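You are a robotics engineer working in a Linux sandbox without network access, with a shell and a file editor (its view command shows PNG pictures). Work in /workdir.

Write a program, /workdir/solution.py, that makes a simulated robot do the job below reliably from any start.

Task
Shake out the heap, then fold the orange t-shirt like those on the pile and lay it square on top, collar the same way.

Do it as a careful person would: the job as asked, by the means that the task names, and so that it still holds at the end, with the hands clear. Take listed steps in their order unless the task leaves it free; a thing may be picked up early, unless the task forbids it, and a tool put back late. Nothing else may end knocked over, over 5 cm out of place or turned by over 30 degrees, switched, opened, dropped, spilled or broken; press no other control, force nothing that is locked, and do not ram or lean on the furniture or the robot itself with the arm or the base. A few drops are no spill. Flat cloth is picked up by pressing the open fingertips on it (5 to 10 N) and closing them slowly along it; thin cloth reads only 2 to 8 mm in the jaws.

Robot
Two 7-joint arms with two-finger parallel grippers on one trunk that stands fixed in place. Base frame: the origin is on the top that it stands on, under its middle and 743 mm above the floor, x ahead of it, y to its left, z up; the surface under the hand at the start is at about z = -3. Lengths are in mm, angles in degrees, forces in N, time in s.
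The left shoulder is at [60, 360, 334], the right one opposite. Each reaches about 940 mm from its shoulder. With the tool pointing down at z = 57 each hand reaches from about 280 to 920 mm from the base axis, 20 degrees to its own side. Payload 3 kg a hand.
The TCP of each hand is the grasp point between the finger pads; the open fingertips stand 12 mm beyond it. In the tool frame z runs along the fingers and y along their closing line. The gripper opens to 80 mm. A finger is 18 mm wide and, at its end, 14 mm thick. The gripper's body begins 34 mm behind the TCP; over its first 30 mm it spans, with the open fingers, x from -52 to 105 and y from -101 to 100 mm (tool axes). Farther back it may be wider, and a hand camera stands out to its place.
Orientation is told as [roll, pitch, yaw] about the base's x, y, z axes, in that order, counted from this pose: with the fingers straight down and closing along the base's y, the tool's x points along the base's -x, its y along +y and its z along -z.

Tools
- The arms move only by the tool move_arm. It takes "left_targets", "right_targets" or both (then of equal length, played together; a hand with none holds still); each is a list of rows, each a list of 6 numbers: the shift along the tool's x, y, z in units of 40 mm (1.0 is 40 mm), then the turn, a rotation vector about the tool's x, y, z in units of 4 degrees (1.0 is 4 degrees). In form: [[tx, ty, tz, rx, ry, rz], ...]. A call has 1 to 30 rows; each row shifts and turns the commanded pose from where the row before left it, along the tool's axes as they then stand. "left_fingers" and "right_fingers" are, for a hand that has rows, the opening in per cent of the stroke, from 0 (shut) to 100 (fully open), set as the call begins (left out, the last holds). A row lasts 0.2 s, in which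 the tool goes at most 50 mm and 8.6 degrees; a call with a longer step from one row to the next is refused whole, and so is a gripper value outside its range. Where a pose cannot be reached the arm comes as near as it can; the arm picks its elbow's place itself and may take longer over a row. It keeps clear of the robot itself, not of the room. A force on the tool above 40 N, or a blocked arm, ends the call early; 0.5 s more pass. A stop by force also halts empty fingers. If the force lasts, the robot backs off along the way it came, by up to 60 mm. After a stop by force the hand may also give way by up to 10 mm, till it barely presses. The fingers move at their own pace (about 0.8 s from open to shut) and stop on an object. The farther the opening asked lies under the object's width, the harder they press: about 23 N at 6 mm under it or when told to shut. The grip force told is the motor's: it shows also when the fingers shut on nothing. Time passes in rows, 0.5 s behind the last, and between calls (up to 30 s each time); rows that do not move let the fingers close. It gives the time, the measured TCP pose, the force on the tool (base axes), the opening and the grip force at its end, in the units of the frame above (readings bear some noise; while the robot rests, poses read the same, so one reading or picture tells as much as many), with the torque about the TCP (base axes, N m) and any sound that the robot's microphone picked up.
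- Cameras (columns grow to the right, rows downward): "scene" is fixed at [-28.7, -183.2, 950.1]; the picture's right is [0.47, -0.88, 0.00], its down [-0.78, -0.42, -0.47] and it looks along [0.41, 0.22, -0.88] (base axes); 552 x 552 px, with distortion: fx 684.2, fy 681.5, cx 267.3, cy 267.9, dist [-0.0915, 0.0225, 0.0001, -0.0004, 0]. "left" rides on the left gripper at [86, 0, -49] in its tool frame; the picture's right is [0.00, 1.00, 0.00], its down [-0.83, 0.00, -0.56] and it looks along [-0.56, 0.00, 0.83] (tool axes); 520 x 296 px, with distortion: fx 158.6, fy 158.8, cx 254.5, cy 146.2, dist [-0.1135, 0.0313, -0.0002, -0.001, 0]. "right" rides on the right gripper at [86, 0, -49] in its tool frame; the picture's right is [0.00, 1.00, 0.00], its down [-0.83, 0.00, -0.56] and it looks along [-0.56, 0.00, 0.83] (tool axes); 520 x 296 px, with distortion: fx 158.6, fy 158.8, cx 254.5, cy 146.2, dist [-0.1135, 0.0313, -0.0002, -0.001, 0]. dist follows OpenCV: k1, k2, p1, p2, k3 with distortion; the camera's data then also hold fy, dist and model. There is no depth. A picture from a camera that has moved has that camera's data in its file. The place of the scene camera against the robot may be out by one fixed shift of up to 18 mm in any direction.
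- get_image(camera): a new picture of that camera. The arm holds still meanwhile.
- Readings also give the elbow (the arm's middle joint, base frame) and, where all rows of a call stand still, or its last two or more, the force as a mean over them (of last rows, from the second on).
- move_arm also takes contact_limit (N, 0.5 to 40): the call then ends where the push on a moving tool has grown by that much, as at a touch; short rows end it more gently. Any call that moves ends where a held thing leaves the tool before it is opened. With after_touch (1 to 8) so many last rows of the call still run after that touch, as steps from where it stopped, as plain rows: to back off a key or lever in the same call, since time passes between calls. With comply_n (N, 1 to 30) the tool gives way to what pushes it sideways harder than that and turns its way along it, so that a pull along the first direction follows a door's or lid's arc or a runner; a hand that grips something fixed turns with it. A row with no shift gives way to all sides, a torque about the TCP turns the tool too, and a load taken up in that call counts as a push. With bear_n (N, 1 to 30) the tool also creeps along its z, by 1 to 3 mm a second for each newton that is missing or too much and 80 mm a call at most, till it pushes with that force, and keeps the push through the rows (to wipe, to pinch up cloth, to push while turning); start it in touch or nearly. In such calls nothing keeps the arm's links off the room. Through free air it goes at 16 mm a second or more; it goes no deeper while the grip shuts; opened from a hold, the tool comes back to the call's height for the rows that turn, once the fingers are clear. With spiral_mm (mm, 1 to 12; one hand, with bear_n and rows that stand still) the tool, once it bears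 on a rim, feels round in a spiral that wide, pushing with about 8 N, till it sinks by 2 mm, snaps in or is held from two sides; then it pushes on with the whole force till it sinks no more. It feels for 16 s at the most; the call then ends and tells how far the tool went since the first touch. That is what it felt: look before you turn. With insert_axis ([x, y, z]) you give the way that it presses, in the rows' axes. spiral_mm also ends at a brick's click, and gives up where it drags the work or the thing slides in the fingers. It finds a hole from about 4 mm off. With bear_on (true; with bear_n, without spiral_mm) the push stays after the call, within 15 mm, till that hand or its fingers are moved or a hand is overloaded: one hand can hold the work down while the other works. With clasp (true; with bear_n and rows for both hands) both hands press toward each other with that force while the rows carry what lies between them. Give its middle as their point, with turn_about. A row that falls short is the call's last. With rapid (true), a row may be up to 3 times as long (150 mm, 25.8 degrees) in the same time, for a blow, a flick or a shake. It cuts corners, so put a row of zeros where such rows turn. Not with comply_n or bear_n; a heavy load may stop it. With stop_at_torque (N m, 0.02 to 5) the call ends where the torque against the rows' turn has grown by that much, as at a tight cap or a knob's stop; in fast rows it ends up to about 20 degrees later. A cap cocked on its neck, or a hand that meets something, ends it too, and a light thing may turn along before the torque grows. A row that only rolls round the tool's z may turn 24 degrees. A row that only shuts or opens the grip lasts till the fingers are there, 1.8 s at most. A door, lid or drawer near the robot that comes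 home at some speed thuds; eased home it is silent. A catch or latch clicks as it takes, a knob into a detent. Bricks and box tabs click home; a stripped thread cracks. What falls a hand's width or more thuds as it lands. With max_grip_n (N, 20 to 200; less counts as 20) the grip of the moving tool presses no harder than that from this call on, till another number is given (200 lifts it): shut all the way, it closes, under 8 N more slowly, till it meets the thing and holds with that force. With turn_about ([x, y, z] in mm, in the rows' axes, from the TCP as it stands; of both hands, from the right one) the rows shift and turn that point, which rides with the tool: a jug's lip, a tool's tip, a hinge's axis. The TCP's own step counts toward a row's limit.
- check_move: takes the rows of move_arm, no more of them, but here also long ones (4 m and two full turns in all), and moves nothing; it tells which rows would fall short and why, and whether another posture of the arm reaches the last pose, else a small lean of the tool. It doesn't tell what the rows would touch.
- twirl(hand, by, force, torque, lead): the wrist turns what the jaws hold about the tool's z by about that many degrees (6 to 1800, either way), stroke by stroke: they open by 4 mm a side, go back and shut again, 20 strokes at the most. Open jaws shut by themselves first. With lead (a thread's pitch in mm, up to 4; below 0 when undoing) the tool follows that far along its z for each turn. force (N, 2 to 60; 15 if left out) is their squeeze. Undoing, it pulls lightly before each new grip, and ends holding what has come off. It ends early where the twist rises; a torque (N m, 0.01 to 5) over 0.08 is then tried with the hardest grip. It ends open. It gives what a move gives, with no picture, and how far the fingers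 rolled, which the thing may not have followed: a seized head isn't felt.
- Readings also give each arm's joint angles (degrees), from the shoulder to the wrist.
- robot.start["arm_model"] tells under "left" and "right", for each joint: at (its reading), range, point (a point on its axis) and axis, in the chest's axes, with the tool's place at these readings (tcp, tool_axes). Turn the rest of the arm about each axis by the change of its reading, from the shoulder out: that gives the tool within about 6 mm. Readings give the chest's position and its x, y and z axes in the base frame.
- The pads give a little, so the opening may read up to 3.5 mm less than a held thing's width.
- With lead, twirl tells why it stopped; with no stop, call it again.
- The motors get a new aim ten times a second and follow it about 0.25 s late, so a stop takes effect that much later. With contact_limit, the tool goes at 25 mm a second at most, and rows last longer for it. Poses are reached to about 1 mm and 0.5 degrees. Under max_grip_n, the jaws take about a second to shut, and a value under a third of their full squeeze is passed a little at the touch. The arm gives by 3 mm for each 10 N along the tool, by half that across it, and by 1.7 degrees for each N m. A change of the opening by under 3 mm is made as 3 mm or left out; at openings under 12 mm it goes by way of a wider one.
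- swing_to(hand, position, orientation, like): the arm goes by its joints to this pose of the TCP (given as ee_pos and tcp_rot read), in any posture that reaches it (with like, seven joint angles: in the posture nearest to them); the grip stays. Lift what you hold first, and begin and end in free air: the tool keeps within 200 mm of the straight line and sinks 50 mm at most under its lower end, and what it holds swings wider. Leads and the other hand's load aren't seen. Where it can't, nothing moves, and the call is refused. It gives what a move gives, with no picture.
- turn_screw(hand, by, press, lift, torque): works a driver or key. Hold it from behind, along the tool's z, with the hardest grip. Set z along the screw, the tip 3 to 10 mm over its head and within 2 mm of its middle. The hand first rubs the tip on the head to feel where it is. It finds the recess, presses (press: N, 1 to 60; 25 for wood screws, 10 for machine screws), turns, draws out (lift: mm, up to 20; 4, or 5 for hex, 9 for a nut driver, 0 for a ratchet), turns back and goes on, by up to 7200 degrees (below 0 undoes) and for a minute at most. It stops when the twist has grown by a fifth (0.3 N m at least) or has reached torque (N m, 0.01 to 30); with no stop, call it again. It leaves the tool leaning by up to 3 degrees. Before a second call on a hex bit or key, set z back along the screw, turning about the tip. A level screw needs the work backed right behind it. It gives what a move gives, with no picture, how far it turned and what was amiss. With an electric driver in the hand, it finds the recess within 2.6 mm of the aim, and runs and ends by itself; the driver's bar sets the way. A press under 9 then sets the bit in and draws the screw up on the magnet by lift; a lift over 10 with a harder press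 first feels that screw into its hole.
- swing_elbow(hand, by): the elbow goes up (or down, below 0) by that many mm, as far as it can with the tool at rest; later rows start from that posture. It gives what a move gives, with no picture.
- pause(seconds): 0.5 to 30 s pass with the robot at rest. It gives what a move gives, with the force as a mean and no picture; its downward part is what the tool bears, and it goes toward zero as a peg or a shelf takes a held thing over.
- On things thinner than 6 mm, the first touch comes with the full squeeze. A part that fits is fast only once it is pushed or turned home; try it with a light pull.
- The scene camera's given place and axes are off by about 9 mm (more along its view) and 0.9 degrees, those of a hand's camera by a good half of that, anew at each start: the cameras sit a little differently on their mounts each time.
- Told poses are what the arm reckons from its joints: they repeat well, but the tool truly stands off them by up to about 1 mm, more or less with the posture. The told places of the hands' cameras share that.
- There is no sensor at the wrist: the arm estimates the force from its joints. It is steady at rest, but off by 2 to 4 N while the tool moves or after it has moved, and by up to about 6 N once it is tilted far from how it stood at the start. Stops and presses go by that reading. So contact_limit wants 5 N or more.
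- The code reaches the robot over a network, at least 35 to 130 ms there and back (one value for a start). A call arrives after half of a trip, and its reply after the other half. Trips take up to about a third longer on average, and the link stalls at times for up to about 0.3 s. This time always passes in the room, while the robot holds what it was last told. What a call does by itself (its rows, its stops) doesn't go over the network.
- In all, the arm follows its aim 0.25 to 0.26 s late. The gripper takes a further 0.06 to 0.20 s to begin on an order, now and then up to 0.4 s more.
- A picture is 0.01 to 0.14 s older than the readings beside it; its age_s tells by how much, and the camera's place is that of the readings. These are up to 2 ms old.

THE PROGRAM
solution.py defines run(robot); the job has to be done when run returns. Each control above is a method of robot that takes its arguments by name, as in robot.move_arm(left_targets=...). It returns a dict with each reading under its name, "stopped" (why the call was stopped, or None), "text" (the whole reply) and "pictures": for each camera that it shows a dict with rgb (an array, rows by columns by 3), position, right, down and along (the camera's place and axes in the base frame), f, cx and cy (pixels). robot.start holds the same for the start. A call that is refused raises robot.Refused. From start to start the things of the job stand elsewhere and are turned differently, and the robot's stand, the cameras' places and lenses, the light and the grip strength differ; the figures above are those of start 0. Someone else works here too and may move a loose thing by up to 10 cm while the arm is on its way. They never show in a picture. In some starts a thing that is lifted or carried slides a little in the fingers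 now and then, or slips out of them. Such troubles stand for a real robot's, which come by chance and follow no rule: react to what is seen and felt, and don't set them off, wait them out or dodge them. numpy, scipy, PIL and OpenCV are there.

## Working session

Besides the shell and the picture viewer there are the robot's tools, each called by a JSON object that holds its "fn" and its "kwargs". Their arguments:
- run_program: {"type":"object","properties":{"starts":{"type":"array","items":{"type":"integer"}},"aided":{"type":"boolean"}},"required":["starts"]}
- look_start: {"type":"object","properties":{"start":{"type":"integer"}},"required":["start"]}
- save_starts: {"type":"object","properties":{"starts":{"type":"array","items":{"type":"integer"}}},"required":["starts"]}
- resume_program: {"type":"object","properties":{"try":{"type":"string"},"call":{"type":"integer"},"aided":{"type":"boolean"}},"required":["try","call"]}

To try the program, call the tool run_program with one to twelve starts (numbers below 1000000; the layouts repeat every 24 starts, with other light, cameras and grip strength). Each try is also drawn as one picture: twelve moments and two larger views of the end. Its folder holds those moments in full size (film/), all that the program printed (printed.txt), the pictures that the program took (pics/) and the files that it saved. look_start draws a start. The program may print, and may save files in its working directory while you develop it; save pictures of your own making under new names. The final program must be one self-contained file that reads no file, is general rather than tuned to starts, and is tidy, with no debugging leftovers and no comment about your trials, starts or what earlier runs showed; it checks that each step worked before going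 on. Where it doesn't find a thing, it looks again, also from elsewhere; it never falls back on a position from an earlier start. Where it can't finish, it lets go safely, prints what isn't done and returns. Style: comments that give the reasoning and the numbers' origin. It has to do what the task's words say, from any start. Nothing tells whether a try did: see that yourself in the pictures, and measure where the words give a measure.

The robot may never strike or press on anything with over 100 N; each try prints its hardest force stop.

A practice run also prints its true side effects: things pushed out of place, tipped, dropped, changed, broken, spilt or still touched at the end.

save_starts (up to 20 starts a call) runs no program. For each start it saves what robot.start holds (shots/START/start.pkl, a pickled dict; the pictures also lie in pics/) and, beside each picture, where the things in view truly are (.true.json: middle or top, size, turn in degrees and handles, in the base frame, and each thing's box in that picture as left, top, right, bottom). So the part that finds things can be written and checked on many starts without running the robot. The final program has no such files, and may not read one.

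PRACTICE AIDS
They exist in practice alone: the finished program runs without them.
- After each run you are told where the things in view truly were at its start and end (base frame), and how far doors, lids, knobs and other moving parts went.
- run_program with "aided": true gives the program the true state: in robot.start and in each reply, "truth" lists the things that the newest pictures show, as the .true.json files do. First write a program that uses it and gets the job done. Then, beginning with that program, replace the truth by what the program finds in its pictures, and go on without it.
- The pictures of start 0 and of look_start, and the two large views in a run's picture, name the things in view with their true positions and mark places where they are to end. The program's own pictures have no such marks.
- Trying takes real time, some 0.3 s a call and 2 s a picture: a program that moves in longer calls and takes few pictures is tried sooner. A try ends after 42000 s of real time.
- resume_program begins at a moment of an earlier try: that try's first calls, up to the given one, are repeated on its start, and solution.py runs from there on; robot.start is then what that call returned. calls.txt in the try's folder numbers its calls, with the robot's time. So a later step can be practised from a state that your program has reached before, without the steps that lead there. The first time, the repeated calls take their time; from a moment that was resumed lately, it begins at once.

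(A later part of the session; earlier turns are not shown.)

```bash
cd /workdir && cat src/40_plan.py
```

```text
# ---------------------------------------------------------------- where there is room

# Plans count heights from the table. A "hold" is a pair of poses, left and right of a heading;
# a "place" is a frame as [x, y, angle]; a "merit" is the least room that is left, in mm.
AMPLE = 30                        # more room than this is no better
FINGER_SPAN = 56                  # between the middles of the fingers, opened for a pinch
ON_TABLE = FINGERTIP + 2          # the TCP's height in a pinch
STEP_OFF = 25                     # opening fingers step ahead, or the rear one pushes the cloth back
ROBOT_FEET = (box(-100, 135, 275, 445), box(-100, 135, -445, -275), 52 * heading(np.arange(0, 360, 30)))
FOOT_PLATES = (box(-110, 160, 260, 460), box(-110, 160, -460, -260))      # thin: cloth may lie on them


def hold(points, z, angle, tilt=0):
    """Poses for two hands at points to the left and right of a heading, closing along it.

    The cameras point away from each other. A positive tilt points the fingertips ahead.
    """
    sides = np.array([1, -1])
    z, angle, tilt = (np.asarray(v, float)[..., None] for v in (z, angle, tilt))
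    span = norm(np.diff(points, axis=-2))
    # Hands that are close lean apart, to make room for the wrists.
    return pose(points, z, angle - 90 * sides, np.interp(span, (0, 1, 170, 270), (0, -13, -13, 0)), tilt * sides)


def pinch_at(left, right):
    """A series of one hold, on the table, closing across the line between its points."""
    points = np.array([left, right], float)
    return hold(points, ON_TABLE, angle_of(points[0] - points[1]) - 90)[None]


def abreast(middle, angle, span):
    half = left_of(heading(angle)) * np.asarray(span)[..., None] / 2
    return np.stack([middle + half, middle - half], -2)


def in_places(local, places):
    """Points or poses of a local frame in the base frame, for each place of that frame."""
    places = places.reshape(places.shape[:-1] + (1,) * (local.ndim - 1) + (3,))
    ahead = heading(places[..., 2])
    xy = places[..., :2] + local[..., :1] * ahead + local[..., 1:2] * left_of(ahead)
    if local.shape[-1] == 2:
        return xy
    return pose(xy, local[..., 2], local[..., 3] + places[..., 2], local[..., 4], local[..., 5])


def ranked(plans, least_score):
    return sorted([plan for plan in plans if plan[0] > least_score], key=lambda plan: -plan[0])


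def probes_of(outline):
    edge = outline_points(outline, 30)
    return np.vstack([outline, edge, (edge[::2] + edge.mean(0)) / 2])


def best_places(rate, fresh):
    """Search about the given places for the best ones at each heading; gives their merits too."""
    dice = np.random.default_rng(0)
    places, merits = np.zeros((0, 3)), np.zeros(0)
    for spread in (30, 15, 8, 0):
        places, merits = np.vstack([places, fresh]), np.append(merits, rate(fresh))
        order, sector = np.argsort(-merits), places[:, 2] % 360 // 10
        keep = np.concatenate([order[sector[order] == k][:6] for k in range(36)])
        keep = keep[merits[keep] > merits.max() - 70]
        places, merits = places[keep], merits[keep]
        fresh = dice.choice(places, 600) + spread * dice.normal(size=(600, 3)) * [1, 1, 0.3]
    return places, merits


class Room:
    """Where on the table cloth can lie and be pinched."""

    def __init__(self, table, pile):
        grid = self.grid = Grid(table.origin, 790, 8)
        on_table = depth_in_box(table.to_local(grid.xy), TABLE_SIZE)
        from_robot = -grid.depth_in(grid.fill(*ROBOT_FEET))
        from_things = np.minimum(from_robot, -grid.depth_in(grid.fill(pile.to_base(PILE_OUTLINE))))
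        self.pile, self.before_pile = pile, pile.moved((PILE_SIZE[0] + 55, 0))
        self.on_table, self.from_robot = on_table, from_robot
        # The open shirt stays before the mast: it doesn't fit between that and an arm's foot.
        self.for_cloth = np.float32(np.min([AMPLE * (1 + on_table / OVERHANG), 1.5 * from_things, grid.xy[..., 0] + 20], 0))
        self.for_packet = np.minimum(on_table + OVERHANG / 2, from_robot)
        # No lean of the hand makes room for a fingertip, so that counts double.
        self.for_finger = 2 * np.min([on_table - 6, from_things - 18, -grid.depth_in(grid.fill(*FOOT_PLATES)) - 10], 0)

    def fingers(self, poses):
        return self.grid.sample(self.for_finger, abreast(poses[..., :2], poses[..., 3], FINGER_SPAN)).min(-1)

    def grip(self, cloth, point, depth):
        """The place nearest to a point that lies so deep in the cloth, with room to pinch."""
        places = cloth.grid.xy[cloth.depth >= min(depth, cloth.depth.max())]
        cramped = np.maximum(0.8 * FINGER_SPAN - self.grid.sample(self.for_finger, places), 0)
        return places[(norm(places - point) + cramped).argmin()]

    def floor(self, xy):
        return PILE_HEIGHT * (depth_in_box(self.pile.to_local(xy), PILE_SIZE) > -15)

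    def over_pile(self, poses):
        """How far a hand's body keeps from the pile. Heights are better known, so they count more."""
        corners = underside(poses)
        beside = -depth_in_box(self.pile.to_local(corners[..., :2]), PILE_SIZE) - 30
        top = PILE_HEIGHT + np.interp(poses[..., 2:3], (25, 60), (2, PACKET_THICKNESS))
        return np.maximum(beside, 4 * (corners[..., 2] - top)).min(-1)

    def keeps_off(self, way):
        """Whether the hand stays off the pile, and its fingertips off any edge."""
        return self.over_pile(way).min() > -12 and (way[0, 2] > PILE_HEIGHT or self.fingers(way[0]) > -22)

    def margin(self, ways):
        *own, between = clearances(ways)      # the hands can still lean away from each other
        return least([*own, np.maximum(between, between / 2), *map(self.over_pile, ways.values())])

    def roomier(self, hand, way, may_turn):
        """A hand's way with its camera on the side on which it has more room."""
        options = leaned(hand, unwound(hand, np.array([way, turned_round(way)])))
        room = least(own_clearances(*arm_shape(hand, options)) + [self.over_pile(options)])
        turn = may_turn & (np.minimum(room[1], AMPLE) > room[0] + 5)
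        return np.where(turn[..., None, None], options[1], options[0])

    def manned(self, holds):
        """The ways for each choice of hands that could go through a series of holds.

        Holds whose two points coincide are for one hand. Hands that are close together have no
        room for a camera between them.
        """
        span = norm(holds[..., 0, :2] - holds[..., 1, :2]).min(-1)
        crews = (HANDS, HANDS[::-1]) if span.any() else (HANDS[:1], HANDS[1:])
        return [{hand: self.roomier(hand, holds[..., side, :], (span == 0) | (span > 290))
                 for side, hand in enumerate(crew)} for crew in crews]

    def lying(self, outline, places):
        return self.grid.sample(self.for_cloth, in_places(probes_of(outline), places)).min(-1)

    def holding(self, holds, places):
        holds = in_places(holds, places)
        reach = np.max([self.margin(ways) for ways in self.manned(holds)], axis=0)
        return np.minimum(self.fingers(holds[..., 0, :, :]).min(-1), reach)

    def places(self, outline, later):
        """The best places to lay an outline in; later(places) rates what is to be done there."""
        grid, angles, rooms = self.grid, np.arange(0, 360, 10), []
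        for angle in angles:
            cells = np.int32(np.round(Frame((0, 0), angle).to_base(probes_of(outline)) / grid.cell))
            kernel = np.zeros((2 * abs(cells).max() + 1,) * 2, np.uint8)
            kernel[tuple(cells.T + abs(cells).max())] = 1
            rooms.append(cv2.erode(self.for_cloth, kernel, borderValue=-999))
        turn, row, column = np.nonzero(rooms > np.minimum(np.max(rooms) - 50, 0))
        roomy = np.random.default_rng(0).permutation(np.column_stack([grid.xy[row, column], angles[turn]]))

        def rate(places):
            merits = np.minimum([self.lying(outline, places), later(places)], AMPLE)
            return 0.8 * merits.min(0) + 0.2 * merits.max(0)

        return best_places(rate, roomy[:1500])


def descend(misses, start, lowest, highest):
    """Least squares by damped Newton steps, for a function that rates many trials at once."""
    best, units, stalls = start[None], np.eye(len(start)), 0
    for _ in range(40):
        # Where two clearances are equally tight, only a wide probe shows the way between them.
        here, probe = misses(best)[0], (0.3, 2, 7)[stalls]
        slopes = (misses(best + probe * units) - (misses(best - probe * units) if stalls else here)) / (probe * (1 + bool(stalls)))
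        slopes[(np.clip(best - slopes @ here, lowest, highest) == best)[0]] = 0
        steps = [np.linalg.solve(slopes @ slopes.T + damping * units, slopes @ here) for damping in np.logspace(-4, 1, 11)]
        trials = np.clip(best - steps, lowest, highest)
        costs = norm(misses(trials))
        if costs.min() < norm(here) - 0.05:
            best, stalls = trials[[costs.argmin()]], 0
        elif (stalls := stalls + 1) > 2 or norm(here) < 4:
            break
    return best


def eased(room, course, numbers=(), wanted=AMPLE / 2):
    """A scored plan whose hands lean and turn a little, so that the arms have the room wanted.

    course(numbers) gives the ways and the costs of those numbers; each number is given as
    (first guess, lowest, highest).
    """
    guess, lowest, highest = np.reshape(numbers, (-1, 3)).T
    course = functools.lru_cache(course)
    first, _ = course(tuple(guess))
    plain = np.array(list(first.values()))
    # An arm that reaches past the mast to the other side has to stay before it, and leans that way.
    passing = [hand for hand, way in first.items() if way[0, 0] > 0 > SIDE[hand] * room.pile.origin[1]]
    leans = np.array([(through_gap if hand in passing else leaned)(hand, way) - way for hand, way in first.items()])[..., 3:]
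    # Where the hand presses, both fingertips have to be down and to close the right way.
    presses = plain[..., 2] - room.floor(plain[..., :2]) < ON_TABLE + 7
    prices = np.where(presses[..., None], (1 / 4, 1 / 16, 0), (1 / 12, 1 / 16, 1 / 16))
    leans[prices == 0] = 0

    def leaning(trials):
        ways, costs = zip(*(course(tuple(trial[:len(guess)])) for trial in trials))
        ways = np.array([list(each.values()) for each in ways])
        tilts = trials[:, len(guess):].reshape(-1, *leans.shape)
        ways[..., 3:] += tilts
        return dict(zip(first, np.swapaxes(ways, 0, 1))), [np.array(costs), tilts * prices, np.diff(tilts, axis=2) / 16]

    def shortfalls(trials):
        ways, costs = leaning(trials)
        ways = {hand: along_way(way, np.arange(3 * way.shape[1] - 2) / 3) for hand, way in ways.items()}
        rooms = [clearance - wanted for clearance in clearances(ways)]
        for hand, way in ways.items():
            rooms += [room.over_pile(way), 4 * (underside(way)[..., 2].min(-1) - PACKET_THICKNESS)]
            if hand in passing:
                rooms.append(8 * (SIDE[hand] * bearing(hand, elbow_and_wrist(hand, way)[1]) + 100))
        costs += [np.minimum(left, 0) / 2 for left in np.broadcast_arrays(*rooms)]
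        return np.hstack([cost.reshape(len(cost), -1) for cost in costs])

    best = descend(shortfalls, np.append(guess, leans), np.append(lowest, np.where(prices, -80, 0)),
                   np.append(highest, np.where(prices, 80, 0)))
    log('eased', round(-norm(shortfalls(best))[0]), best[0, :len(guess)], list(first), abs(best)[0, len(guess):].reshape(-1, 3).max(0), why(room, part(leaning(best)[0], 0)))
    return -norm(shortfalls(best))[0], part(leaning(best)[0], 0)


# ---------------------------------------------------------------- plans for shaking out

DRAG = 40                         # hanging cloth is dragged so far as it is laid, to draw it out
HANGING = 6                       # the pose of a lay's way at which the cloth hangs free
NEARLY_FLAT = 0.8 * FLAT.area
DIAGONAL = 545                    # from a grip at a cuff to the hem's far corner


def lay_plans(room, points, angle, middle, length, width, places, merits, lead=0):
    """Scored ways that take the cloth up at one or two points, let it hang and lay it down.

    A place is where the hands let go, a width apart, and the heading on which they get there.
    The left point leads: it hangs so much higher and is laid so much farther; the right one lags.
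    """
    start = points.mean(0)
    hang = places[:, :2] - (length + DRAG) * heading(places[:, 2])
    # It is first peeled up toward its own middle, so that it isn't dragged over anything.
    carried = np.array([0, 0, 0, 0.25, 0.5, 0.75, 1, 1, 1, 1, 1, 1, 1])
    laid = np.array([0, 0.5, 0.85, 1, 1 + STEP_OFF / (length + DRAG)])
    xy = (start + middle) / 2 + carried[:, None] * (hang - (start + middle) / 2)[:, None]
    xy[:, :2] = start
    xy[:, -5:] += laid[:, None] * (places[:, :2] - hang)[:, None]
    top = length + PILE_HEIGHT + 25
    z = [ON_TABLE, 55, *top * np.array([0.55, 0.8, 0.95, 1, 1, 1]), *np.interp(laid, (0, 1), (length + 15, 28))]
    spans = np.where(np.arange(len(z)) <= HANGING, norm(points[0] - points[-1]), width)
    plans = []
    for turn in ((places[:, 2] - angle) % 360 - extra for extra in (0, 360)):
        angles = angle + carried * turn[:, None]
        holds = hold(abreast(xy, angles, spans), z, angles)
        holds[:, 3:-2, :, 2] += lead * MIRROR
        holds[:, -2:, :, :2] += lead * MIRROR[:, None] * heading(angles[:, -2:, None])
        for ways in room.manned(holds):
            at_pinch = min(room.margin(part(ways, np.s_[0, :1])), *room.fingers(holds[0, 0]))
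            if at_pinch > -30:
                reach = room.margin({hand: way[:, 2:] for hand, way in ways.items()})
                scores = np.minimum(merits, reach + 5) + np.minimum(np.maximum(merits, reach), 0) + min(at_pinch, 10) - abs(turn) / 20
                plans += [(scores[k], {hand: way[k] for hand, way in ways.items()})
                          for k in np.argsort(-scores)[:3] if reach[k] > -50]
    return plans


def plans_by_tip(room, cloth, tips):
    """Hung from one point, the shirt is drawn into a strip whose far end is a corner."""
    places = room.places(box(-DIAGONAL, 20, -100, 100), lambda places: np.min(
        [room.holding(pinch_at((0, 0), (-490, y)), places) for y in (-70, 70)], axis=0))
    for tip in tips:
        yield [(score - abs(askew) / 2, ways) for askew in (0, -45, 45, 90) for score, ways in
               lay_plans(room, room.grip(cloth, tip, 16)[None], angle_of(tip - cloth.middle) + 90 + askew,
                         cloth.middle, DIAGONAL - 15, 0, *places)]


def plans_by_ends(room, cloth):
    """Drawn taut between two corners, the shirt hangs flat but for one fold."""
    points = np.array([room.grip(cloth, end, 14) for end in cloth.ends()])
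    # The other corners then lie about 330 behind the hands and 120 to 160 from the middle.
    half = np.array([[10, 290], [-150, 270], [-340, 165]])
    next_grips = [((0, 260), (-315, 120)), ((0, -260), (-315, -120)), ((-325, 160), (-325, -160))]
    places = room.places(np.vstack([half, half[::-1] * MIRROR]), lambda places: np.min(
        [room.holding(pinch_at(*pair), places) for pair in next_grips], axis=0))
    return [plan for pair in (points, points[::-1]) for plan in
            lay_plans(room, pair, angle_of(pair[0] - pair[1]) - 90, cloth.middle, 320, DIAGONAL, *places)]


# Corners with the direction in which they jut out, and pairs of them that the whole shirt can
# hang from, with the heading on which it is then laid and a cost: from the shoulders, the sleeves
# flop over. From a cuff it hangs with the hem nearly plumb, or the hem would fall into a pleat.
CORNERS = {"hem": (HEM, heading(140)), "cuff": (CUFF, heading(80)), "shoulder": (SHOULDER_SEAM - (-4, 14), heading(20))}
EDGES = ((("hem", -1), ("hem", 1), 180, 0), (("shoulder", 1), ("shoulder", -1), 0, 45),
         (("hem", 1), ("cuff", 1), 95, 0), (("cuff", -1), ("hem", -1), -95, 0))


def plans_by_edge(room, cloth, lie, held):
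    """Hung from both ends of an edge, the shirt comes to lie flat; it is to lie on its front."""
    def later(places):
        sides = np.minimum(side_fold_merits(room, places), AMPLE)
        again = room.holding(pinch_at(HEM - (-18, 18), (HEM - (-18, 18)) * MIRROR), places)
        return np.maximum(sides.max(0) + np.clip(sides.min(0), -80, 0) / 8, np.minimum(again, 0) - 30)

    frames, merits = room.places(FLAT.outline, later)
    front_up = cloth.shows_print() == (lie.past_fold(PRINT) < 0)
    plans = []
    for *ends, toward, cost in EDGES:
        corners, outward = np.stack([np.array(CORNERS[name]) * (1, side) for name, side in ends], 1)
        grips = corners - 24 * outward
        # Where the cloth lies doubled, a pinch catches both parts. A small flap is taken at its crease.
        doubled = (lie.overlap(grips) > -15) & (abs(lie.past_fold(grips)) > 25)
        if doubled.any() and cloth.area < NEARLY_FLAT:
            continue
        tips, aims = (np.where(doubled[:, None], lie.frame.to_base(local), lie.place(local)) for local in (corners, grips))
        points = np.array([room.grip(cloth, cloth.corner(tip, unit(tip - aim)) + aim - tip, 14) for tip, aim in zip(tips, aims)])
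        cost += np.maximum(norm(points - aims) - 15, 0).sum() / 3
        # The grip that left the shirt like this would do so again.
        cost += 40 * all(any(norm(point - before) < 90 for before in held) for point in points)
        for flips in (False, True):
            pair, lying, turn = (points[::-1], grips[::-1] * MIRROR, -toward) if flips else (points, grips, toward)
            hands = Frame(lying.mean(0), turn)
            lead, half = hands.to_local(lying[0])
            places = np.column_stack([in_places(hands.origin, frames), frames[:, 2] + turn])
            plans += [(score - cost - 50 * (flips != front_up), ways) for score, ways in
                      lay_plans(room, pair, angle_of(pair[0] - pair[1]) - 90, cloth.middle,
                                -hands.to_local(FLAT.outline)[:, 0].min(), 2 * half + 20, places, merits, lead)]
    return plans


# ---------------------------------------------------------------- plans for folding

SIDE_GRIPS = np.array([[22, HEM[1]], [340, 255]])     # the hem's corner and the cuff
SIDE_BITE, END_BITE = 24, 30      # the inner finger comes down so far in from the cloth's edge
BESIDE = 10                       # and the outer one so far beside it


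def fold_holds(edges, crease, angle, bite, drop):
    """Holds that take two points of the cloth's edge over a crease, toward a heading."""
    ahead = heading(angle)
    edges = edges[np.argsort(-edges @ left_of(ahead))]
    radius = (crease - edges) @ ahead - bite / 4
    swung = np.array([0, 0, 0.85, 1.15, 1.85, 2, 2])[:, None]
    along = np.maximum(swung * radius, bite)
    along[0] = (bite - BESIDE) / 2
    along[-1] += STEP_OFF
    # Tilted ahead, the outer finger reaches the table beside the cloth and gets under its edge.
    holds = hold(edges + along[..., None] * ahead, FINGERTIP + drop, angle, [EDGE_TILT, 5, 0, -5, -15, -15, -15])
    # The path is lower than a circle, so that the flap stays slack and doesn't lift the rest.
    holds[..., 2] += 0.8 * (1 - abs(swung - 1)) * (radius - bite / 2)
    holds[0, :, 2] = ON_TABLE + 2
    return holds


def side_fold(side, cloth, frame, bite):
    edges = np.array([cloth.edge_from(frame, (x, 0), (0, side)) for x in SIDE_GRIPS[:, 0]])
    return fold_holds(edges, (0, side * CREASE), -90 * side, bite, 13)


def end_fold(cloth, frame, bite):
    """The collar's half goes over the rest; the crease takes up about 12 mm of it."""
    beside_neck = [cloth.edge_from(frame, (385, 0), (0, side)) - (0, 20 * side) for side in (1, -1)]
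    edges = np.array([cloth.edge_from(frame, point, (1, 0)) for point in beside_neck])
    return fold_holds(edges, (frame.to_local(cloth.edge)[:, 0].max() - PILE_SIZE[0] - 12, 0), 180, bite, 20)


def side_fold_merits(room, places):
    folds = (fold_holds(SIDE_GRIPS * (1, side), (0, side * CREASE), -90 * side, SIDE_BITE, 13) for side in (1, -1))
    return np.array([room.holding(holds[::2], places) for holds in folds])


def slide_plans(room, frame, outline, press, later, lead):
    """Scored ways that press on the cloth and slide it, to where later(places) is good enough.

    Cloth that reaches far from the fingers can only be pulled, in the direction lead.
    """
    here, shares = frame.place, np.linspace(0, 1, 5)[:, None]
    body = np.clip(outline, (-np.inf, -CREASE), (np.inf, CREASE))

    def paths(places):
        return here + shares * (places - here)[:, None]

    def rate(places):
        merits = [later(places), room.lying(outline, paths(places)[:, 2:]).min(-1) + 15,
                  AMPLE + 2 * room.grid.sample(room.on_table, in_places(body, places)).min(-1),
                  room.holding(press, places), np.full(len(places), AMPLE)]
        moves = frame.to_local(in_places(outline, places)) - outline
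        if lead is not None:
            merits.append((moves @ lead - 0.7 * abs(moves @ left_of(lead))).min(-1) + AMPLE)
        return np.min(merits, axis=0) - norm(moves).mean(-1) / 12

    dice = np.random.default_rng(0)
    by_pile = frame.moved(*frame.offset_of(room.before_pile)).place
    places, merits = best_places(rate, np.vstack([dice.normal(about, spread, (400, 3)) for about, spread in (
        (here, (30, 30, 8)), (here, (90, 90, 25)), (here, (200, 200, 90)), (by_pile, (30, 30, 8)))]))
    plans = []
    for ways in room.manned(in_places(press[0], paths(places))):
        scores = merits + 2 * np.minimum(room.margin(ways), 0)
        plans += [(scores[k], {hand: way[k] for hand, way in ways.items()}) for k in np.argsort(-scores)[:3]]
    return plans


# ---------------------------------------------------------------- plans for stacking

# The folded shirt, the "packet", is always held at its folded edge, where no layer can escape.
ON_PILE = PILE_HEIGHT + FINGERTIP + 14        # the TCP's height as it lets go over the pile
OVER_PILE = 5                     # the pose of a carry's way at which the packet hangs by the pile
SPREAD = 97                       # the mean distance of its weight from its middle


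def folded_edge(ys, inward):
    return np.array([[inward - PILE_SIZE[0] / 2, y] for y in ys])


def misplacement(packet, pile):
    """How far the packet's worst edge lies from the pile's."""
    return abs(pile.to_local(packet.to_base(PACKET.outline)) - PACKET.outline).max()


def carry_course(room, packet, hands, turned, quitter, numbers):
    """Two hands hang the packet from its corners and lay it on the pile, collar first.

    Where an arm can't follow, it may be laid short, on an arc, to be dragged on afterwards, and
    the quitter may let go at some height. A turned hand has its camera toward the other hand.
    """
    *detour, swerve, lift, short, bend, height = numbers
    arc = short / 160 * np.degrees(bend / 100)
    axle = 2 * SPREAD ** 2 / PILE_SIZE[0]         # a dragged packet follows like a trailer
    goal = room.pile.moved((axle, 0) + short * heading(arc / 2), arc).moved((-axle, 0))
    length, half = PILE_SIZE[0] - END_BITE / 2, CREASE - 18
    top = length + PILE_HEIGHT + 45
    turn = wrap(goal.angle - packet.angle)
    middles = np.vstack([packet.to_base(folded_edge([0], x)) for x in ((END_BITE - BESIDE) / 2, END_BITE, 140, 160)]
                        + [goal.to_base(folded_edge([0], x)) for x in
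                           (PILE_SIZE[0] + 40, 152, 0.75 * height + 10, END_BITE / 2, END_BITE / 2 - STEP_OFF)])
    middles = np.insert(middles, 4, middles[3:5].mean(0) + detour, axis=0)
    angles = packet.angle + 180 + np.array([0] * 4 + [turn / 2 + swerve] + [turn] * 5)
    floor = room.floor(middles[1])
    z = [floor + ON_TABLE + 6, floor + 42, floor + 0.75 * length + 12, top, top + lift, top + lift / 2,
         PILE_HEIGHT + 150, PILE_HEIGHT + height, ON_PILE, ON_PILE]
    holds = hold(abreast(middles, angles, 2 * half), z, angles, [-EDGE_TILT, -5, 0, 0, 0, 0, 0, -5, -15, -15])
    ways = {}
    for hand, way, about in zip(hands, np.swapaxes(holds, 0, 1), turned):
        if hand == quitter:
            way[-2:] = raised(way[-4], 50)
        ways[hand] = unwound(hand, turned_round(way) if about else way)
    # The hanging packet has to pass the mast and the arms' feet, and to find room where it lands.
    sides = abreast(middles[3:7], angles[3:7], PILE_SIZE[1])
    swept = ndimage.zoom(sides, (4, 2, 1), order=1, mode="nearest").reshape(-1, 2)
    rooms = room.grid.sample(room.from_robot, swept) - 15, room.grid.sample(room.for_packet, goal.to_base(PACKET.edge[::3]))
    return ways, np.concatenate([np.minimum(np.concatenate(rooms), 0) / 5, np.array([*detour, 2 * swerve, lift]) / 60,
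                                 [short / 8, bend / 25, (height - 50) / 8]])


def carry_plans(room, packet, wanted, least_score):
    """The best few scored ways for the carry, worked out from several first guesses."""
    far_hand = max(HANDS, key=lambda hand: norm(room.pile.origin - SHOULDER[hand][:2]))
    plans = []
    for (quitter, short), turned, hands in itertools.product(
            ((None, 0), (far_hand, 0), (far_hand, 80), (far_hand, 160)), ((0, 0), (0, 1), (1, 0)), (HANDS, HANDS[::-1])):
        numbers = [(0, -300, 300), (0, -300, 300), (0, -80, 80), (120 if quitter else 10, 0, 200), (short, 0, 180),
                   (0, -50, 50), (100 if quitter else 50, 50, 110)]
        course = functools.partial(carry_course, room, packet, hands, turned, quitter)
        ways, _ = course(np.array(numbers)[:, 0])
        crossed = (ways["left"] - ways["right"])[[0, OVER_PILE], 1].min() < -110
        if not crossed and least(clearances({hand: leaned(hand, way[:1]) for hand, way in ways.items()})) > -25:
            score, ways = eased(room, course, numbers, wanted)
            plans.append((score - 8 * bool(quitter), ways))
            if score > -6:
                break
    return ranked(plans, least_score)[:4]


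def dragged(packet, grip, path):
    """The packet's frames as a point of it is drawn along a path; it turns freely about that point."""
    frames = [packet]
    for step, point in zip(np.diff(path, axis=0), path[1:]):
        lever = frames[-1].to_base(grip) - frames[-1].origin
        turn = np.degrees(step @ left_of(lever) / (lever @ lever + SPREAD ** 2))
        frames.append(Frame(point, frames[-1].angle + turn).moved(-grip))
    return frames


def drag_plans(room, packet):
    """One hand drags the packet onto the pile by that point of its folded edge that squares it best."""
    pile, shares = room.pile, np.linspace(0, 1, 9)
    drags = []
    for grip, bow in itertools.product(folded_edge(range(-80, 81, 20), END_BITE / 2), np.linspace(-0.3, 0.3, 21)):
        start, end = packet.to_base(grip), pile.to_base(grip)
        path = start + np.outer(shares, end - start) + np.outer(bow * np.sin(np.pi * shares), left_of(end - start))
        frames = dragged(packet, grip, path)
        off = misplacement(frames[-1], pile)
        # Cloth can't be pushed, and a packet that meets the pile askew would shove it.
        if (off < min(0.7 * misplacement(packet, pile), 30) and (end - start) @ unit(start - packet.origin) > -4
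                and all(abs(wrap(frame.angle - pile.angle)) < 30 for frame in frames)
                and room.grid.sample(room.from_robot, path[:5]).min() > CREASE - 25 - abs(grip[1])):
            drags.append((off + abs(grip[1]) * norm(end - start) / 400 + 10 * abs(bow), grip[1], path))
    if not drags:
        return []
    _, y, path = min(drags, key=lambda drag: drag[0])
    distance, floor = norm(path[-1] - path[0]), room.floor(path[0])
    # Held lower, the drooping corners would catch on the pile's edge and push it along.
    heights = ON_PILE + np.minimum(np.where(shares < 0.5, 1 / 3, 0.7 * (1 - shares)) * distance, 38)
    xy = np.vstack([*(packet.to_base(folded_edge([y], x)) for x in ((END_BITE - BESIDE) / 2, END_BITE)),
                    path, path[-1] - STEP_OFF * pile.x])
    angles = packet.angle + 180 + np.array([0, 0, *shares, 1]) * wrap(pile.angle - packet.angle)
    holds = hold(abreast(xy, angles, 0), [floor + ON_TABLE + 6, floor + 36, *heights, ON_PILE], angles,
                 [-EDGE_TILT, -5] + [0] * 8 + [-10, -10])
    return [(room.margin(ways), ways) for ways in room.manned(holds)]
```

```bash
cd /workdir && cat src/50_job.py; cat dev/hook.py
```

```text
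# ---------------------------------------------------------------- the job

SURVEY = ((430, 250, 450, 34), (350, 180, 450, 60), (540, 330, 400, 15))      # x, |y|, z, pitch
LEVEL = np.array([1, 1, 0, 0, 0, 0])          # keeps the level part of a change of pose
NEAT, SQUARE = 22, 16             # flaw allowed in an outline, and between the edges on the pile


class Job:
    def __init__(self, robot):
        self.robot, self.arms = robot, Arms(robot)
        self.table_z, self.touches = 0.0, []
        self.cameras = self.table = self.room = self.views = self.last_seen = None
        self.route = {}           # the ways from the last pinch on
        self.allowance = 0        # grows with each fresh beginning, so that the job comes to an end

    # -------- looking

    def picture(self, hand):
        return self.robot.get_image(camera=hand)["pictures"][hand]

    def view(self, goals):
        self.arms.travel(goals)
        self.arms.stay(goals, STROKE)
        return [View(self.picture(hand), self.cameras[hand]) for hand in goals]

    def survey(self):
        """Look all round for the table, the pile and the shirt; from elsewhere if one is missed."""
        for ahead, up in ((0, 0), (60, 90), (-50, -50)):
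            pictures = {hand: [] for hand in HANDS}
            for x, y, z, pitch in SURVEY:
                self.arms.travel({hand: pose((x + ahead, y * SIDE[hand]), z + up, 0, pitch) for hand in HANDS})
                self.arms.stay(HANDS, STROKE)
                for hand in HANDS:
                    pictures[hand].append(self.picture(hand))
            self.cameras = {hand: HandCamera(pictures[hand]) for hand in HANDS}
            views = [View(picture, self.cameras[hand]) for hand in HANDS for picture in pictures[hand]]
            self.table = find_table(views)
            pile = find_pile(views, self.table, self.table_z)
            if pile := find_print(self.view_closely(pile.origin), self.table_z + PILE_HEIGHT, pile, 110):
                self.room = Room(self.table, pile)
                if cloth := find_cloth(views[::len(SURVEY)], self.table, self.table_z, pile):
                    self.last_seen = cloth.middle
                    return
        raise Trouble("the shirt or the pile can't be found")

    def view_widely(self, spot):
        """Views from both hands side by side, as nearly over a spot as they get."""
        for share in np.linspace(1, 0.1, 10):
            x, y = (400, 0) + share * (spot + (65, 0) - (400, 0))
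            goals = {hand: pose((x, y + 140 * SIDE[hand]), 430, 0, 20)[None] for hand in HANDS}
            if x > 150 and least(clearances(goals)) > 20:
                with contextlib.suppress(Trouble):
                    return self.view(goals)
        raise Trouble("the hands can't get over the table")

    def view_closely(self, spot):
        """The view from one hand's camera straight over a spot, clear of the fingers."""
        options = [{hand: unwound(hand, pose(spot + 68 * heading(yaw), z, yaw, 17))}
                   for z in (280, 380) for yaw in range(0, 360, 30) for hand in HANDS
                   if spot[0] > 60 or SIDE[hand] * spot[1] >= 0]
        for goals in sorted(options, key=lambda goals: -min(least(clearances(goals)), 40))[:8]:
            with contextlib.suppress(Trouble):
                return self.view(goals)
        raise Trouble("no hand can get over that spot")

    def check_pile(self, views, least_shift):
        """Follow the pile if someone has moved it."""
        pile = find_print(views, self.table_z + PILE_HEIGHT, self.room.pile, 110)
        log('pile', pile and self.room.pile.offset_of(pile))
        if pile and misplacement(pile, self.room.pile) > least_shift:
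            self.room = Room(self.table, pile)

    def look(self, spot, closely=False):
        """See the whole shirt, which should be about a spot."""
        self.views = []
        for _ in range(3):
            self.views += self.view_closely(spot) if closely else self.view_widely(spot)
            self.check_pile(self.views, 30)
            cloth = find_cloth(self.views, self.table, self.table_z, self.room.pile)
            if not cloth:
                self.survey()
                spot, self.views = self.last_seen, []
            elif len(unseen := cloth.cut_off()) > 3:
                spot = unseen.mean(0)
            else:
                break
        if not cloth:
            raise Trouble("the shirt can't be found")
        self.last_seen = cloth.middle
        return cloth

    def see(self, shape, guess):
        """Check that the shirt has a shape, and find its frame."""
        cloth = self.look(guess.to_base(shape.middle), closely=shape is PACKET)
        frame = shape.fit(cloth, guess)
        log('SEE', guess.offset_of(frame), 'flaw', shape.flaw(cloth, frame))
        if shape is not FLAT and shape.flaw(cloth, frame) > NEAT + 15 + self.allowance:
            raise Trouble("a fold came out untidy")
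        return cloth, frame

    # -------- handling cloth

    def get_ready(self, plans, least_score=-150):
        """Bring the hands over the start of the best plan that the arms can carry through."""
        for (score, plan), wanted in itertools.product(ranked(plans, least_score)[:10], (AMPLE / 2, 1.5 * AMPLE)):
            _, ways = eased(self.room, lambda _: (plan, []), wanted=wanted)
            if least(clearances(ways)) > -25 and all(self.room.keeps_off(way) for way in ways.values()):
                ways = {hand: raised(way, self.table_z) for hand, way in ways.items()}
                with contextlib.suppress(Trouble):
                    self.arms.travel({hand: raised(way[0], 110) for hand, way in ways.items()})
                    if self.arms.can_follow(ways):
                        log('READY', round(score), list(ways), why(self.room, ways))
                        return ways

    def press(self, ways, opening, thickness):
        """Lower the open fingertips at the ways' first poses till they press on the cloth."""
        self.arms.follow({hand: raised(way[0], thickness) for hand, way in ways.items()}, GENTLE, opening)
        self.arms.touch({hand: raised(way[0], self.table_z - 2 - way[0, 2]) for hand, way in ways.items()})
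        self.touches += [self.arms.pose(hand)[2] for hand in ways]
        self.table_z = min(min(self.touches) - FINGERTIP - 1, 0)

    def pinch(self, ways, opening, thickness):
        """Close the pressing fingers, drawing a little toward the ways' second poses."""
        arms, self.route = self.arms, dict(ways)
        self.press(ways, opening, thickness)
        try:
            arms.follow({hand: arms.pose(hand) + (way[1] - way[0]) * LEVEL / 2 for hand, way in ways.items()},
                        30, 0, max_grip_n=20)
        except Trouble:       # a finger that chatters on bare wood stops the call, and the hand eases off
            arms.stay(ways, 0)
        before = np.inf
        while 3 < (width := max(map(arms.opening, ways))) < before - 1:       # the jaws may still be closing
            before = width
            arms.stay(ways)
        return min(map(arms.opening, ways)) > EMPTY_JAWS

    def bear(self, ways, speeds, **options):
        """Move with the cloth and check that it is still held."""
        self.arms.follow(ways, speeds, **options)
        if min(map(self.arms.opening, ways)) < EMPTY_JAWS:
            raise Trouble("the cloth slipped from a hand")

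    def release(self, ways, opening):
        """Open the fingers on the step to the ways' last poses, and rise."""
        self.arms.follow({hand: [raised(way[-2:].mean(0), 3), raised(way[-1], 6)] for hand, way in ways.items()},
                         (30, 60), opening)
        self.arms.rise(ways, 150)

    def let_go(self):
        """Take whatever hangs from the hands back the way it came, open them and lift them clear."""
        arms, ways = self.arms, self.route
        if any(EMPTY_JAWS < arms.opening(hand) < 20 and arms.pose(hand)[2] > 130 for hand in ways):
            reached = sum(norm(way[:, :3] - arms.pose(hand)[:3]) for hand, way in ways.items()).argmin()
            with contextlib.suppress(Trouble):
                arms.follow(part(ways, slice(np.clip(reached, 1, HANGING), 0, -1)), CALM)
        with contextlib.suppress(Trouble):
            arms.stay(HANDS, STROKE / 2)
        arms.rise(HANDS, 180)

    def slide(self, frame, shape, press, later, lead=None):
        """Slide the cloth under the fingertips to where there is room; gives its new frame."""
        plans = slide_plans(self.room, frame, shape.outline, press, later, lead)
        ways = self.get_ready(plans)
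        if not ways:
            raise Trouble("there is no room to work on the shirt")
        self.press(ways, STROKE, 26)
        self.arms.follow({hand: raised(way, self.arms.pose(hand)[2] - way[0, 2] - 0.7) for hand, way in ways.items()}, GENTLE)
        self.arms.rise(ways, 150)
        start, end = (Frame(at[:2], at[3]) for at in next(iter(ways.values()))[[0, -1]])
        log('SLID', frame.offset_of(end.moved(*start.offset_of(frame))))
        return end.moved(*start.offset_of(frame))

    # -------- shaking out

    def stretch(self, ways):
        """Part the hands toward the ways' second poses till the cloth is taut; gives the ways so wide."""
        apart = {hand: unit((ways[hand] - ways[OTHER[hand]]) * LEVEL) for hand in HANDS}
        spare = (ways["left"][1] - ways["left"][0]) @ apart["left"][0]
        while spare > 2:
            spare -= min(spare, 8)
            self.bear({hand: ways[hand][1] - spare * apart[hand][1] for hand in HANDS}, BRISK)
            if -np.mean([self.arms.force(hand) @ apart[hand][1, :3] for hand in HANDS]) > 2.8:
                spare += 6
                break
        return {hand: ways[hand] - max(spare, 0) * apart[hand] for hand in HANDS}

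    def shake_and_lay(self, ways, opening):
        if not self.pinch(ways, opening, 12):
            raise Trouble("a pinch caught no cloth")
        self.bear(part(ways, slice(1, HANGING + 1)), (CALM, *[BRISK] * (HANGING - 1)))
        self.arms.raise_elbows(ways)
        ways = part(ways, slice(HANGING, None))
        ways = part(self.stretch(ways) if len(ways) == 2 else ways, slice(1, None))
        hanging, laid = np.mean([way[[0, -1], :2] for way in ways.values()], axis=0)
        flick = pose(50 * unit(laid - hanging), -30, 0)
        self.bear({hand: [way[0] + k * flick for k in (1, 0, 1, 0, 1, 0, 0, 0)] for hand, way in ways.items()},
                  2 * BRISK, rapid=True)
        self.bear(part(ways, slice(1, -1)), (CALM, BRISK, BRISK, CALM))
        self.release(ways, 40)
        self.last_seen = 0.45 * hanging + 0.55 * laid

    def choices(self, cloth, lie, held):
        """Lists of plans, each with the fingers' opening, the most promising first."""
        if lie and lie.misfit(cloth) < 22:
            yield plans_by_edge(self.room, cloth, lie, held), 40
        if len(held) == 1 and norm(np.subtract(*cloth.ends())) > 480:
            yield plans_by_ends(self.room, cloth), 50
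        tips = sorted(cloth.tips(), key=lambda tip: any(norm(tip - point) < 150 for point in held))
        for plans in plans_by_tip(self.room, cloth, [*tips, cloth.middle + 1]):
            yield plans, 60

    def shake_out(self):
        """Hang, shake and lay the shirt till it lies flat on its front; gives its frame."""
        held, nearly_flat, failures = [], 0, 0
        for _ in range(ROUNDS):
            cloth = self.look(self.last_seen)
            lie = fit_lie(cloth) if cloth.area > 0.5 * FLAT.area else None
            if cloth.area > NEARLY_FLAT:
                frame = FLAT.fit(cloth, lie.frame)
                log('FLAT', cloth.shows_print(), 'flaw', FLAT.flaw(cloth, frame), side_fold_merits(self.room, frame.place))
                if (FLAT.flaw(cloth, frame) < NEAT + 4 * nearly_flat and not cloth.shows_print()
                        and side_fold_merits(self.room, frame.place).max() > -14 - 8 * nearly_flat):
                    return frame
                nearly_flat += 1
            if lie: log('LIE', lie.numbers, lie.misfit(cloth), cloth.area, cloth.shows_print())
            for plans, opening in itertools.islice(self.choices(cloth, lie, held), failures // 2, None):
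                log('PLANS', opening, np.sort([p[0] for p in plans])[::-1][:6])
                if ways := self.get_ready(plans):
                    break
            else:
                raise Trouble("the shirt lies out of reach")
            try:
                self.shake_and_lay(ways, opening)
                held, failures = [way[-1, :2] for way in ways.values()], 0
            except Trouble as trouble:
                print(f"Taking the shirt up again: {trouble}")
                self.let_go()
                held, failures = [], failures + 1
        raise Trouble("the shirt would not lie flat")

    # -------- folding

    def fold(self, shape, frame, holds_for, bite, presses, lead=None):
        """Make one fold, first sliding the shirt if the arms lack room; gives its frame."""
        slides = misses = 0
        while slides + misses < 5:
            cloth, frame = self.see(shape, frame)
            holds = holds_for(cloth, frame, bite + 6 * misses)
            holds[0, :, 5] /= 1 + 2 * misses      # after a miss, the hand bites deeper and stands straighter
            plans = [(self.room.margin(ways), ways) for ways in self.room.manned(in_places(holds, frame.place))]
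            log('FOLD', frame.place, self.room.holding(holds, frame.place), why(self.room, max(plans, key=lambda p: p[0])[1]))
            roomy = self.room.holding(holds[::2], frame.place) > -14 - 8 * slides and misses < 2 + slides
            if not (ways := roomy and self.get_ready(plans, -50)):
                press = pinch_at(*(frame.to_local(self.room.grip(cloth, at, 56)) for at in frame.to_base(presses)))
                frame = self.slide(frame, shape, press, functools.partial(self.room.holding, holds[::2]), lead)
                slides += 1
            elif self.pinch(ways, bite + 6 * misses + BESIDE, 8):
                self.bear(part(ways, slice(1, -1)), CALM)
                self.release(ways, 24)
                return frame
            else:
                self.let_go()
                misses += 1
        raise Trouble("a fold could not be made")

    def fold_up(self, frame):
        """Fold both sides in and the collar's half over them; gives the packet's frame."""
        first = (1, -1)[side_fold_merits(self.room, frame.place).argmax()]
        for shape, side, far_edge in ((FLAT, first, HEM[1]), (ONE_SIDE_IN[first], -first, CREASE)):
            y = side * (57 - far_edge)
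            frame = self.fold(shape, frame, functools.partial(side_fold, side), SIDE_BITE,
                              ((380, y), (60, y)), np.array([0, -side]))
        frame = self.fold(STRIP, frame, end_fold, END_BITE, ((390, 0), (70, 0)))
        cloth, frame = self.see(PACKET, frame.moved((NECK[0] - 1.5 * PILE_SIZE[0], 0), 180))
        edge = np.mean([cloth.edge_from(frame, (0, y), (-1, 0)) for y in (-80, 0, 80)], axis=0)
        return frame.moved(edge + (PILE_SIZE[0] / 2, 0))

    # -------- stacking

    def carry(self, packet, least_score):
        """Carry the packet to the pile with both hands; gives its new frame, or None if they can't."""
        for more_room in (0, 20, 40):
            plans = carry_plans(self.room, packet, AMPLE / 2 + more_room, least_score - 3 * more_room)
            if (ways := self.get_ready(plans)) or not plans:
                break
        if not ways:
            return None
        if not self.pinch(ways, END_BITE + BESIDE, 20):
            raise Trouble("a pinch caught no cloth")
        self.bear(part(ways, slice(1, OVER_PILE + 1)), CALM)
        pile = self.room.pile
        self.check_pile([View(self.picture(hand), self.cameras[hand]) for hand in HANDS], 20)
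        moved = self.room.pile.moved(*pile.offset_of(Frame((0, 0), 0)))
        ways = {hand: in_places(way, np.append(moved.origin, wrap(moved.angle))) for hand, way in ways.items()}
        self.bear(part(ways, slice(OVER_PILE + 1, -2)), GENTLE)
        halfway, low = np.mean([way[[-4, -3], :2] for way in ways.values()], axis=0)
        for hand in [hand for hand, way in ways.items() if way[-1, 2] > way[-3, 2]]:
            self.arms.stay([hand], 36)
            self.arms.rise([hand], ways.pop(hand)[-1, 2])
        self.arms.follow(part(ways, -2), GENTLE)
        self.release(ways, 32)
        return Frame(halfway, angle_of(halfway - low)).moved((-30, 0))

    def drag(self, packet):
        """Drag the packet onto the pile; gives its new frame, or None if it doesn't lie right for that."""
        ways = self.get_ready(drag_plans(self.room, packet))
        if not ways:
            return None
        if not self.pinch(ways, END_BITE + BESIDE, 20):
            raise Trouble("a pinch caught no cloth")
        self.arms.follow(part(ways, slice(1, -1)), GENTLE)
        self.release(ways, 32)
        return self.room.pile

    def line_up(self, packet, to_drag, wanted):
        """Slide the packet before the pile's collar, or else turn it like the pile where both hands reach."""
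        before = self.room.before_pile

        def later(places):
            if to_drag:
                return AMPLE - norm(before.to_local(in_places(PACKET.outline, places)) - PACKET.outline).mean(-1) / 2
            reach = np.minimum(self.room.holding(pinch_at(*folded_edge((85, -85), 10)), places), wanted)
            return reach - wanted - 20 - abs(wrap(places[:, 2] - before.angle)) / 3

        return self.slide(packet, PACKET, pinch_at((-10, 0), (-10, 0)), later)

    def bring_nearer(self, packet, tries):
        """Take the packet a step toward its place; gives its new frame, or None if nothing helps."""
        if self.room.floor(packet.to_base(0.7 * PACKET.edge)).any():
            return self.drag(packet) or self.carry(packet, -15)
        self.check_pile(self.view_closely(self.room.pile.origin), 0)
        room = self.room
        to_drag = (tries < 3 and room.lying(PACKET.outline, room.before_pile.place) > 0
                   and ranked(drag_plans(room, room.before_pile), 0))
        return (self.carry(packet, -8 if to_drag else -30 - 10 * tries) or self.drag(packet)
                or self.line_up(packet, to_drag, tries * AMPLE))

    def stack(self, packet):
        """Bring the packet square onto the pile. On the pile's own colour, only its print shows where it is."""
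        def seen_print(views, guess):
            z = self.table_z + PACKET_THICKNESS + self.room.floor(guess.to_base((-40, 0)))
            return find_print(views, z, guess, 50)

        printed = seen_print(self.views, packet)
        if not printed:
            raise Trouble("the folded shirt doesn't show its front")
        offset = printed.offset_of(packet)
        log('PRINT', offset)
        for tries in range(1, 7):
            try:
                guess = self.bring_nearer(packet, tries)
            except Trouble as trouble:
                print(f"Taking the folded shirt up again: {trouble}")
                self.let_go()
                guess = self.see(PACKET, packet)[1]
            if not guess:
                break
            self.views = self.view_closely(guess.origin)
            printed = seen_print(self.views, guess) or seen_print(self.view_closely(guess.to_base((-90, 0))), guess)
            dump(self)
            if not printed:
                raise Trouble("the folded shirt came undone")
            packet = printed.moved(*offset)
            log('STACK', guess.offset_of(packet), self.room.pile.offset_of(packet), misplacement(packet, self.room.pile))
            if misplacement(packet, self.room.pile) < SQUARE:
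                break
        return misplacement(packet, self.room.pile)

    def work(self):
        self.survey()
        for self.allowance in ALLOWANCES:
            try:
                off = self.stack(self.fold_up(self.shake_out()))
            except Trouble as trouble:
                print(f"Beginning anew: {trouble}")
                self.let_go()
            else:
                if off > 25:
                    raise Trouble(f"the folded shirt lies {off:.0f} mm off the pile's edges")
                return
        raise Trouble("the shirt is not folded and on the pile")


ROUNDS, ALLOWANCES = 9, (0,)


def run(robot):
    job = Job(robot)
    try:
        job.work()
        print("The shirt is folded and lies on the pile.")
    except Trouble as trouble:
        job.let_go()
        print(f"Not done: {trouble}")

# ======== dev only
import os, pickle, time, traceback
_T0=time.time(); _LOG=open('log.txt','w',buffering=1); _N=[0]; _TRUTH={}
def log(*a): _LOG.write(f'[{time.time()-_T0:.0f}s] '+' '.join(map(str,a))+'\n')
def startno(): return int(os.getcwd().split('start')[-1].split('_')[0])
np.set_printoptions(precision=1,suppress=True,linewidth=200)
_play=Arms.play
def _play2(self,rows,opening=None,**o):
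    try: return _play(self,rows,opening,**o)
    finally:
        r=self.reading
        who=[f.name for f in traceback.extract_stack()[:-1] if 'follow' not in f.name][-2:]
        log(f"t={r['t']}",'>'.join(who[:2]),len(next(iter(rows.values()))),opening,{k:v for k,v in o.items() if k!='rapid'} or '',(r['stopped'] or '')[:90],*[f"{h[0]}:{np.round(self.pose(h),1).tolist()} F{r[h+'_contact_force']} w{r[h+'_gripper_width']} J{np.int32(r[h+'_joint angles'][:4])}" for h in rows])
Arms.play=_play2
_follow=Arms.follow
def _follow2(self,ways,*a,**k):
    try: return _follow(self,ways,*a,**k)
    except Trouble as e:
        log('FAIL',e,{h:np.array(w,ndmin=2)[-1] for h,w in ways.items()},self.reading['text'].replace('\n',' | ')); raise
Arms.follow=_follow2
def _picture(self,hand):
    r=self.robot.get_image(camera=hand)
    for t in r.get('truth') or []: _TRUTH['shirt' if t['name']=='orange t-shirt' else 'pile' if t['centre'][2]>15 else 'low']=t
    return r['pictures'][hand]
Job.picture=_picture
_look=Job.look
def _look2(self,*a,**k):
    _TRUTH.pop('shirt',None)
    c=_look(self,*a,**k); dump(self); return c
def dump(self):
    _N[0]+=1
    pickle.dump(dict(views=[(v.picture,vars(v.camera)) for v in self.views],cams={h:vars(c) for h,c in self.cameras.items()},table=(self.table.origin,self.table.angle),pile=(self.room.pile.origin,self.room.pile.angle),z=self.table_z,truth=dict(_TRUTH),t=self.arms.reading['t']),open(f'look{_N[0]:02d}.pkl','wb'))
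    t=_TRUTH.get('shirt')
    log('LOOK',_N[0],t and (t['own_corners'],t['neck'],t['lies_open'],t['top_z']))
Job.look=_look2
def state():
    t=_TRUTH.get('shirt'); return t and t['lies_open']
def _can(self,ways):
    try: t=self.robot.check_move(**{hand+"_targets":self.rows(hand,w) for hand,w in self.in_steps(ways).items()})['text']
    except self.robot.Refused as e: t='REFUSED '+str(e)
    ok=t.startswith("every row is in reach")
    if not ok: log('CHECK',t[:300].replace('\n',' | '),{h:np.round(w).tolist() for h,w in ways.items()})
    return ok
Arms.can_follow=_can
def restore(job,f):
    d=pickle.load(open('/workdir/runs/'+f,'rb')); job.cameras={}
    for h,c in d['cams'].items(): job.cameras[h]=HandCamera.__new__(HandCamera); job.cameras[h].__dict__.update(c)
    job.table,job.table_z=Frame(*d['table']),d['z']; job.room=Room(job.table,Frame(*d['pile'])); job.touches=[d['z']+13]; _TRUTH.update(d['truth'])
_S=[0]
def snap(job,cams,name):
    for c in cams:
        _S[0]+=1; im=job.robot.get_image(camera=c)['pictures'][c]['rgb']
        cv2.imwrite(f'snap{_S[0]:02d}_{name}_{c[0]}.png',np.ascontiguousarray(np.array(im,np.uint8)[...,::-1]))
_run=run
def run(robot):
    try: _run(robot)
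    except Exception as e: log(traceback.format_exc()); print('CRASH',repr(e))
def why(room,ways):
    W={hand: np.array(ways.get(hand, PARKED[hand][None]),ndmin=2) for hand in HANDS}
    c=dict(zip('jointL mastL selfL jointR mastR selfR arms'.split(),clearances(W)))
    for h,w in ways.items():
        c['pile'+h[0]]=room.over_pile(w); c['fing'+h[0]]=room.fingers(w[:1])
        sp=norm(elbow_and_wrist(h,w)[1]-SHOULDER[h]); c['far'+h[0]]=WRIST_SPAN[1]-sp-.01; c['near'+h[0]]=sp-WRIST_SPAN[0]-.01
    return ' '.join(f'{k}@{v.argmin()}={v.min():.0f}' for k,v in sorted(c.items(),key=lambda kv:kv[1].min())[:3])
```

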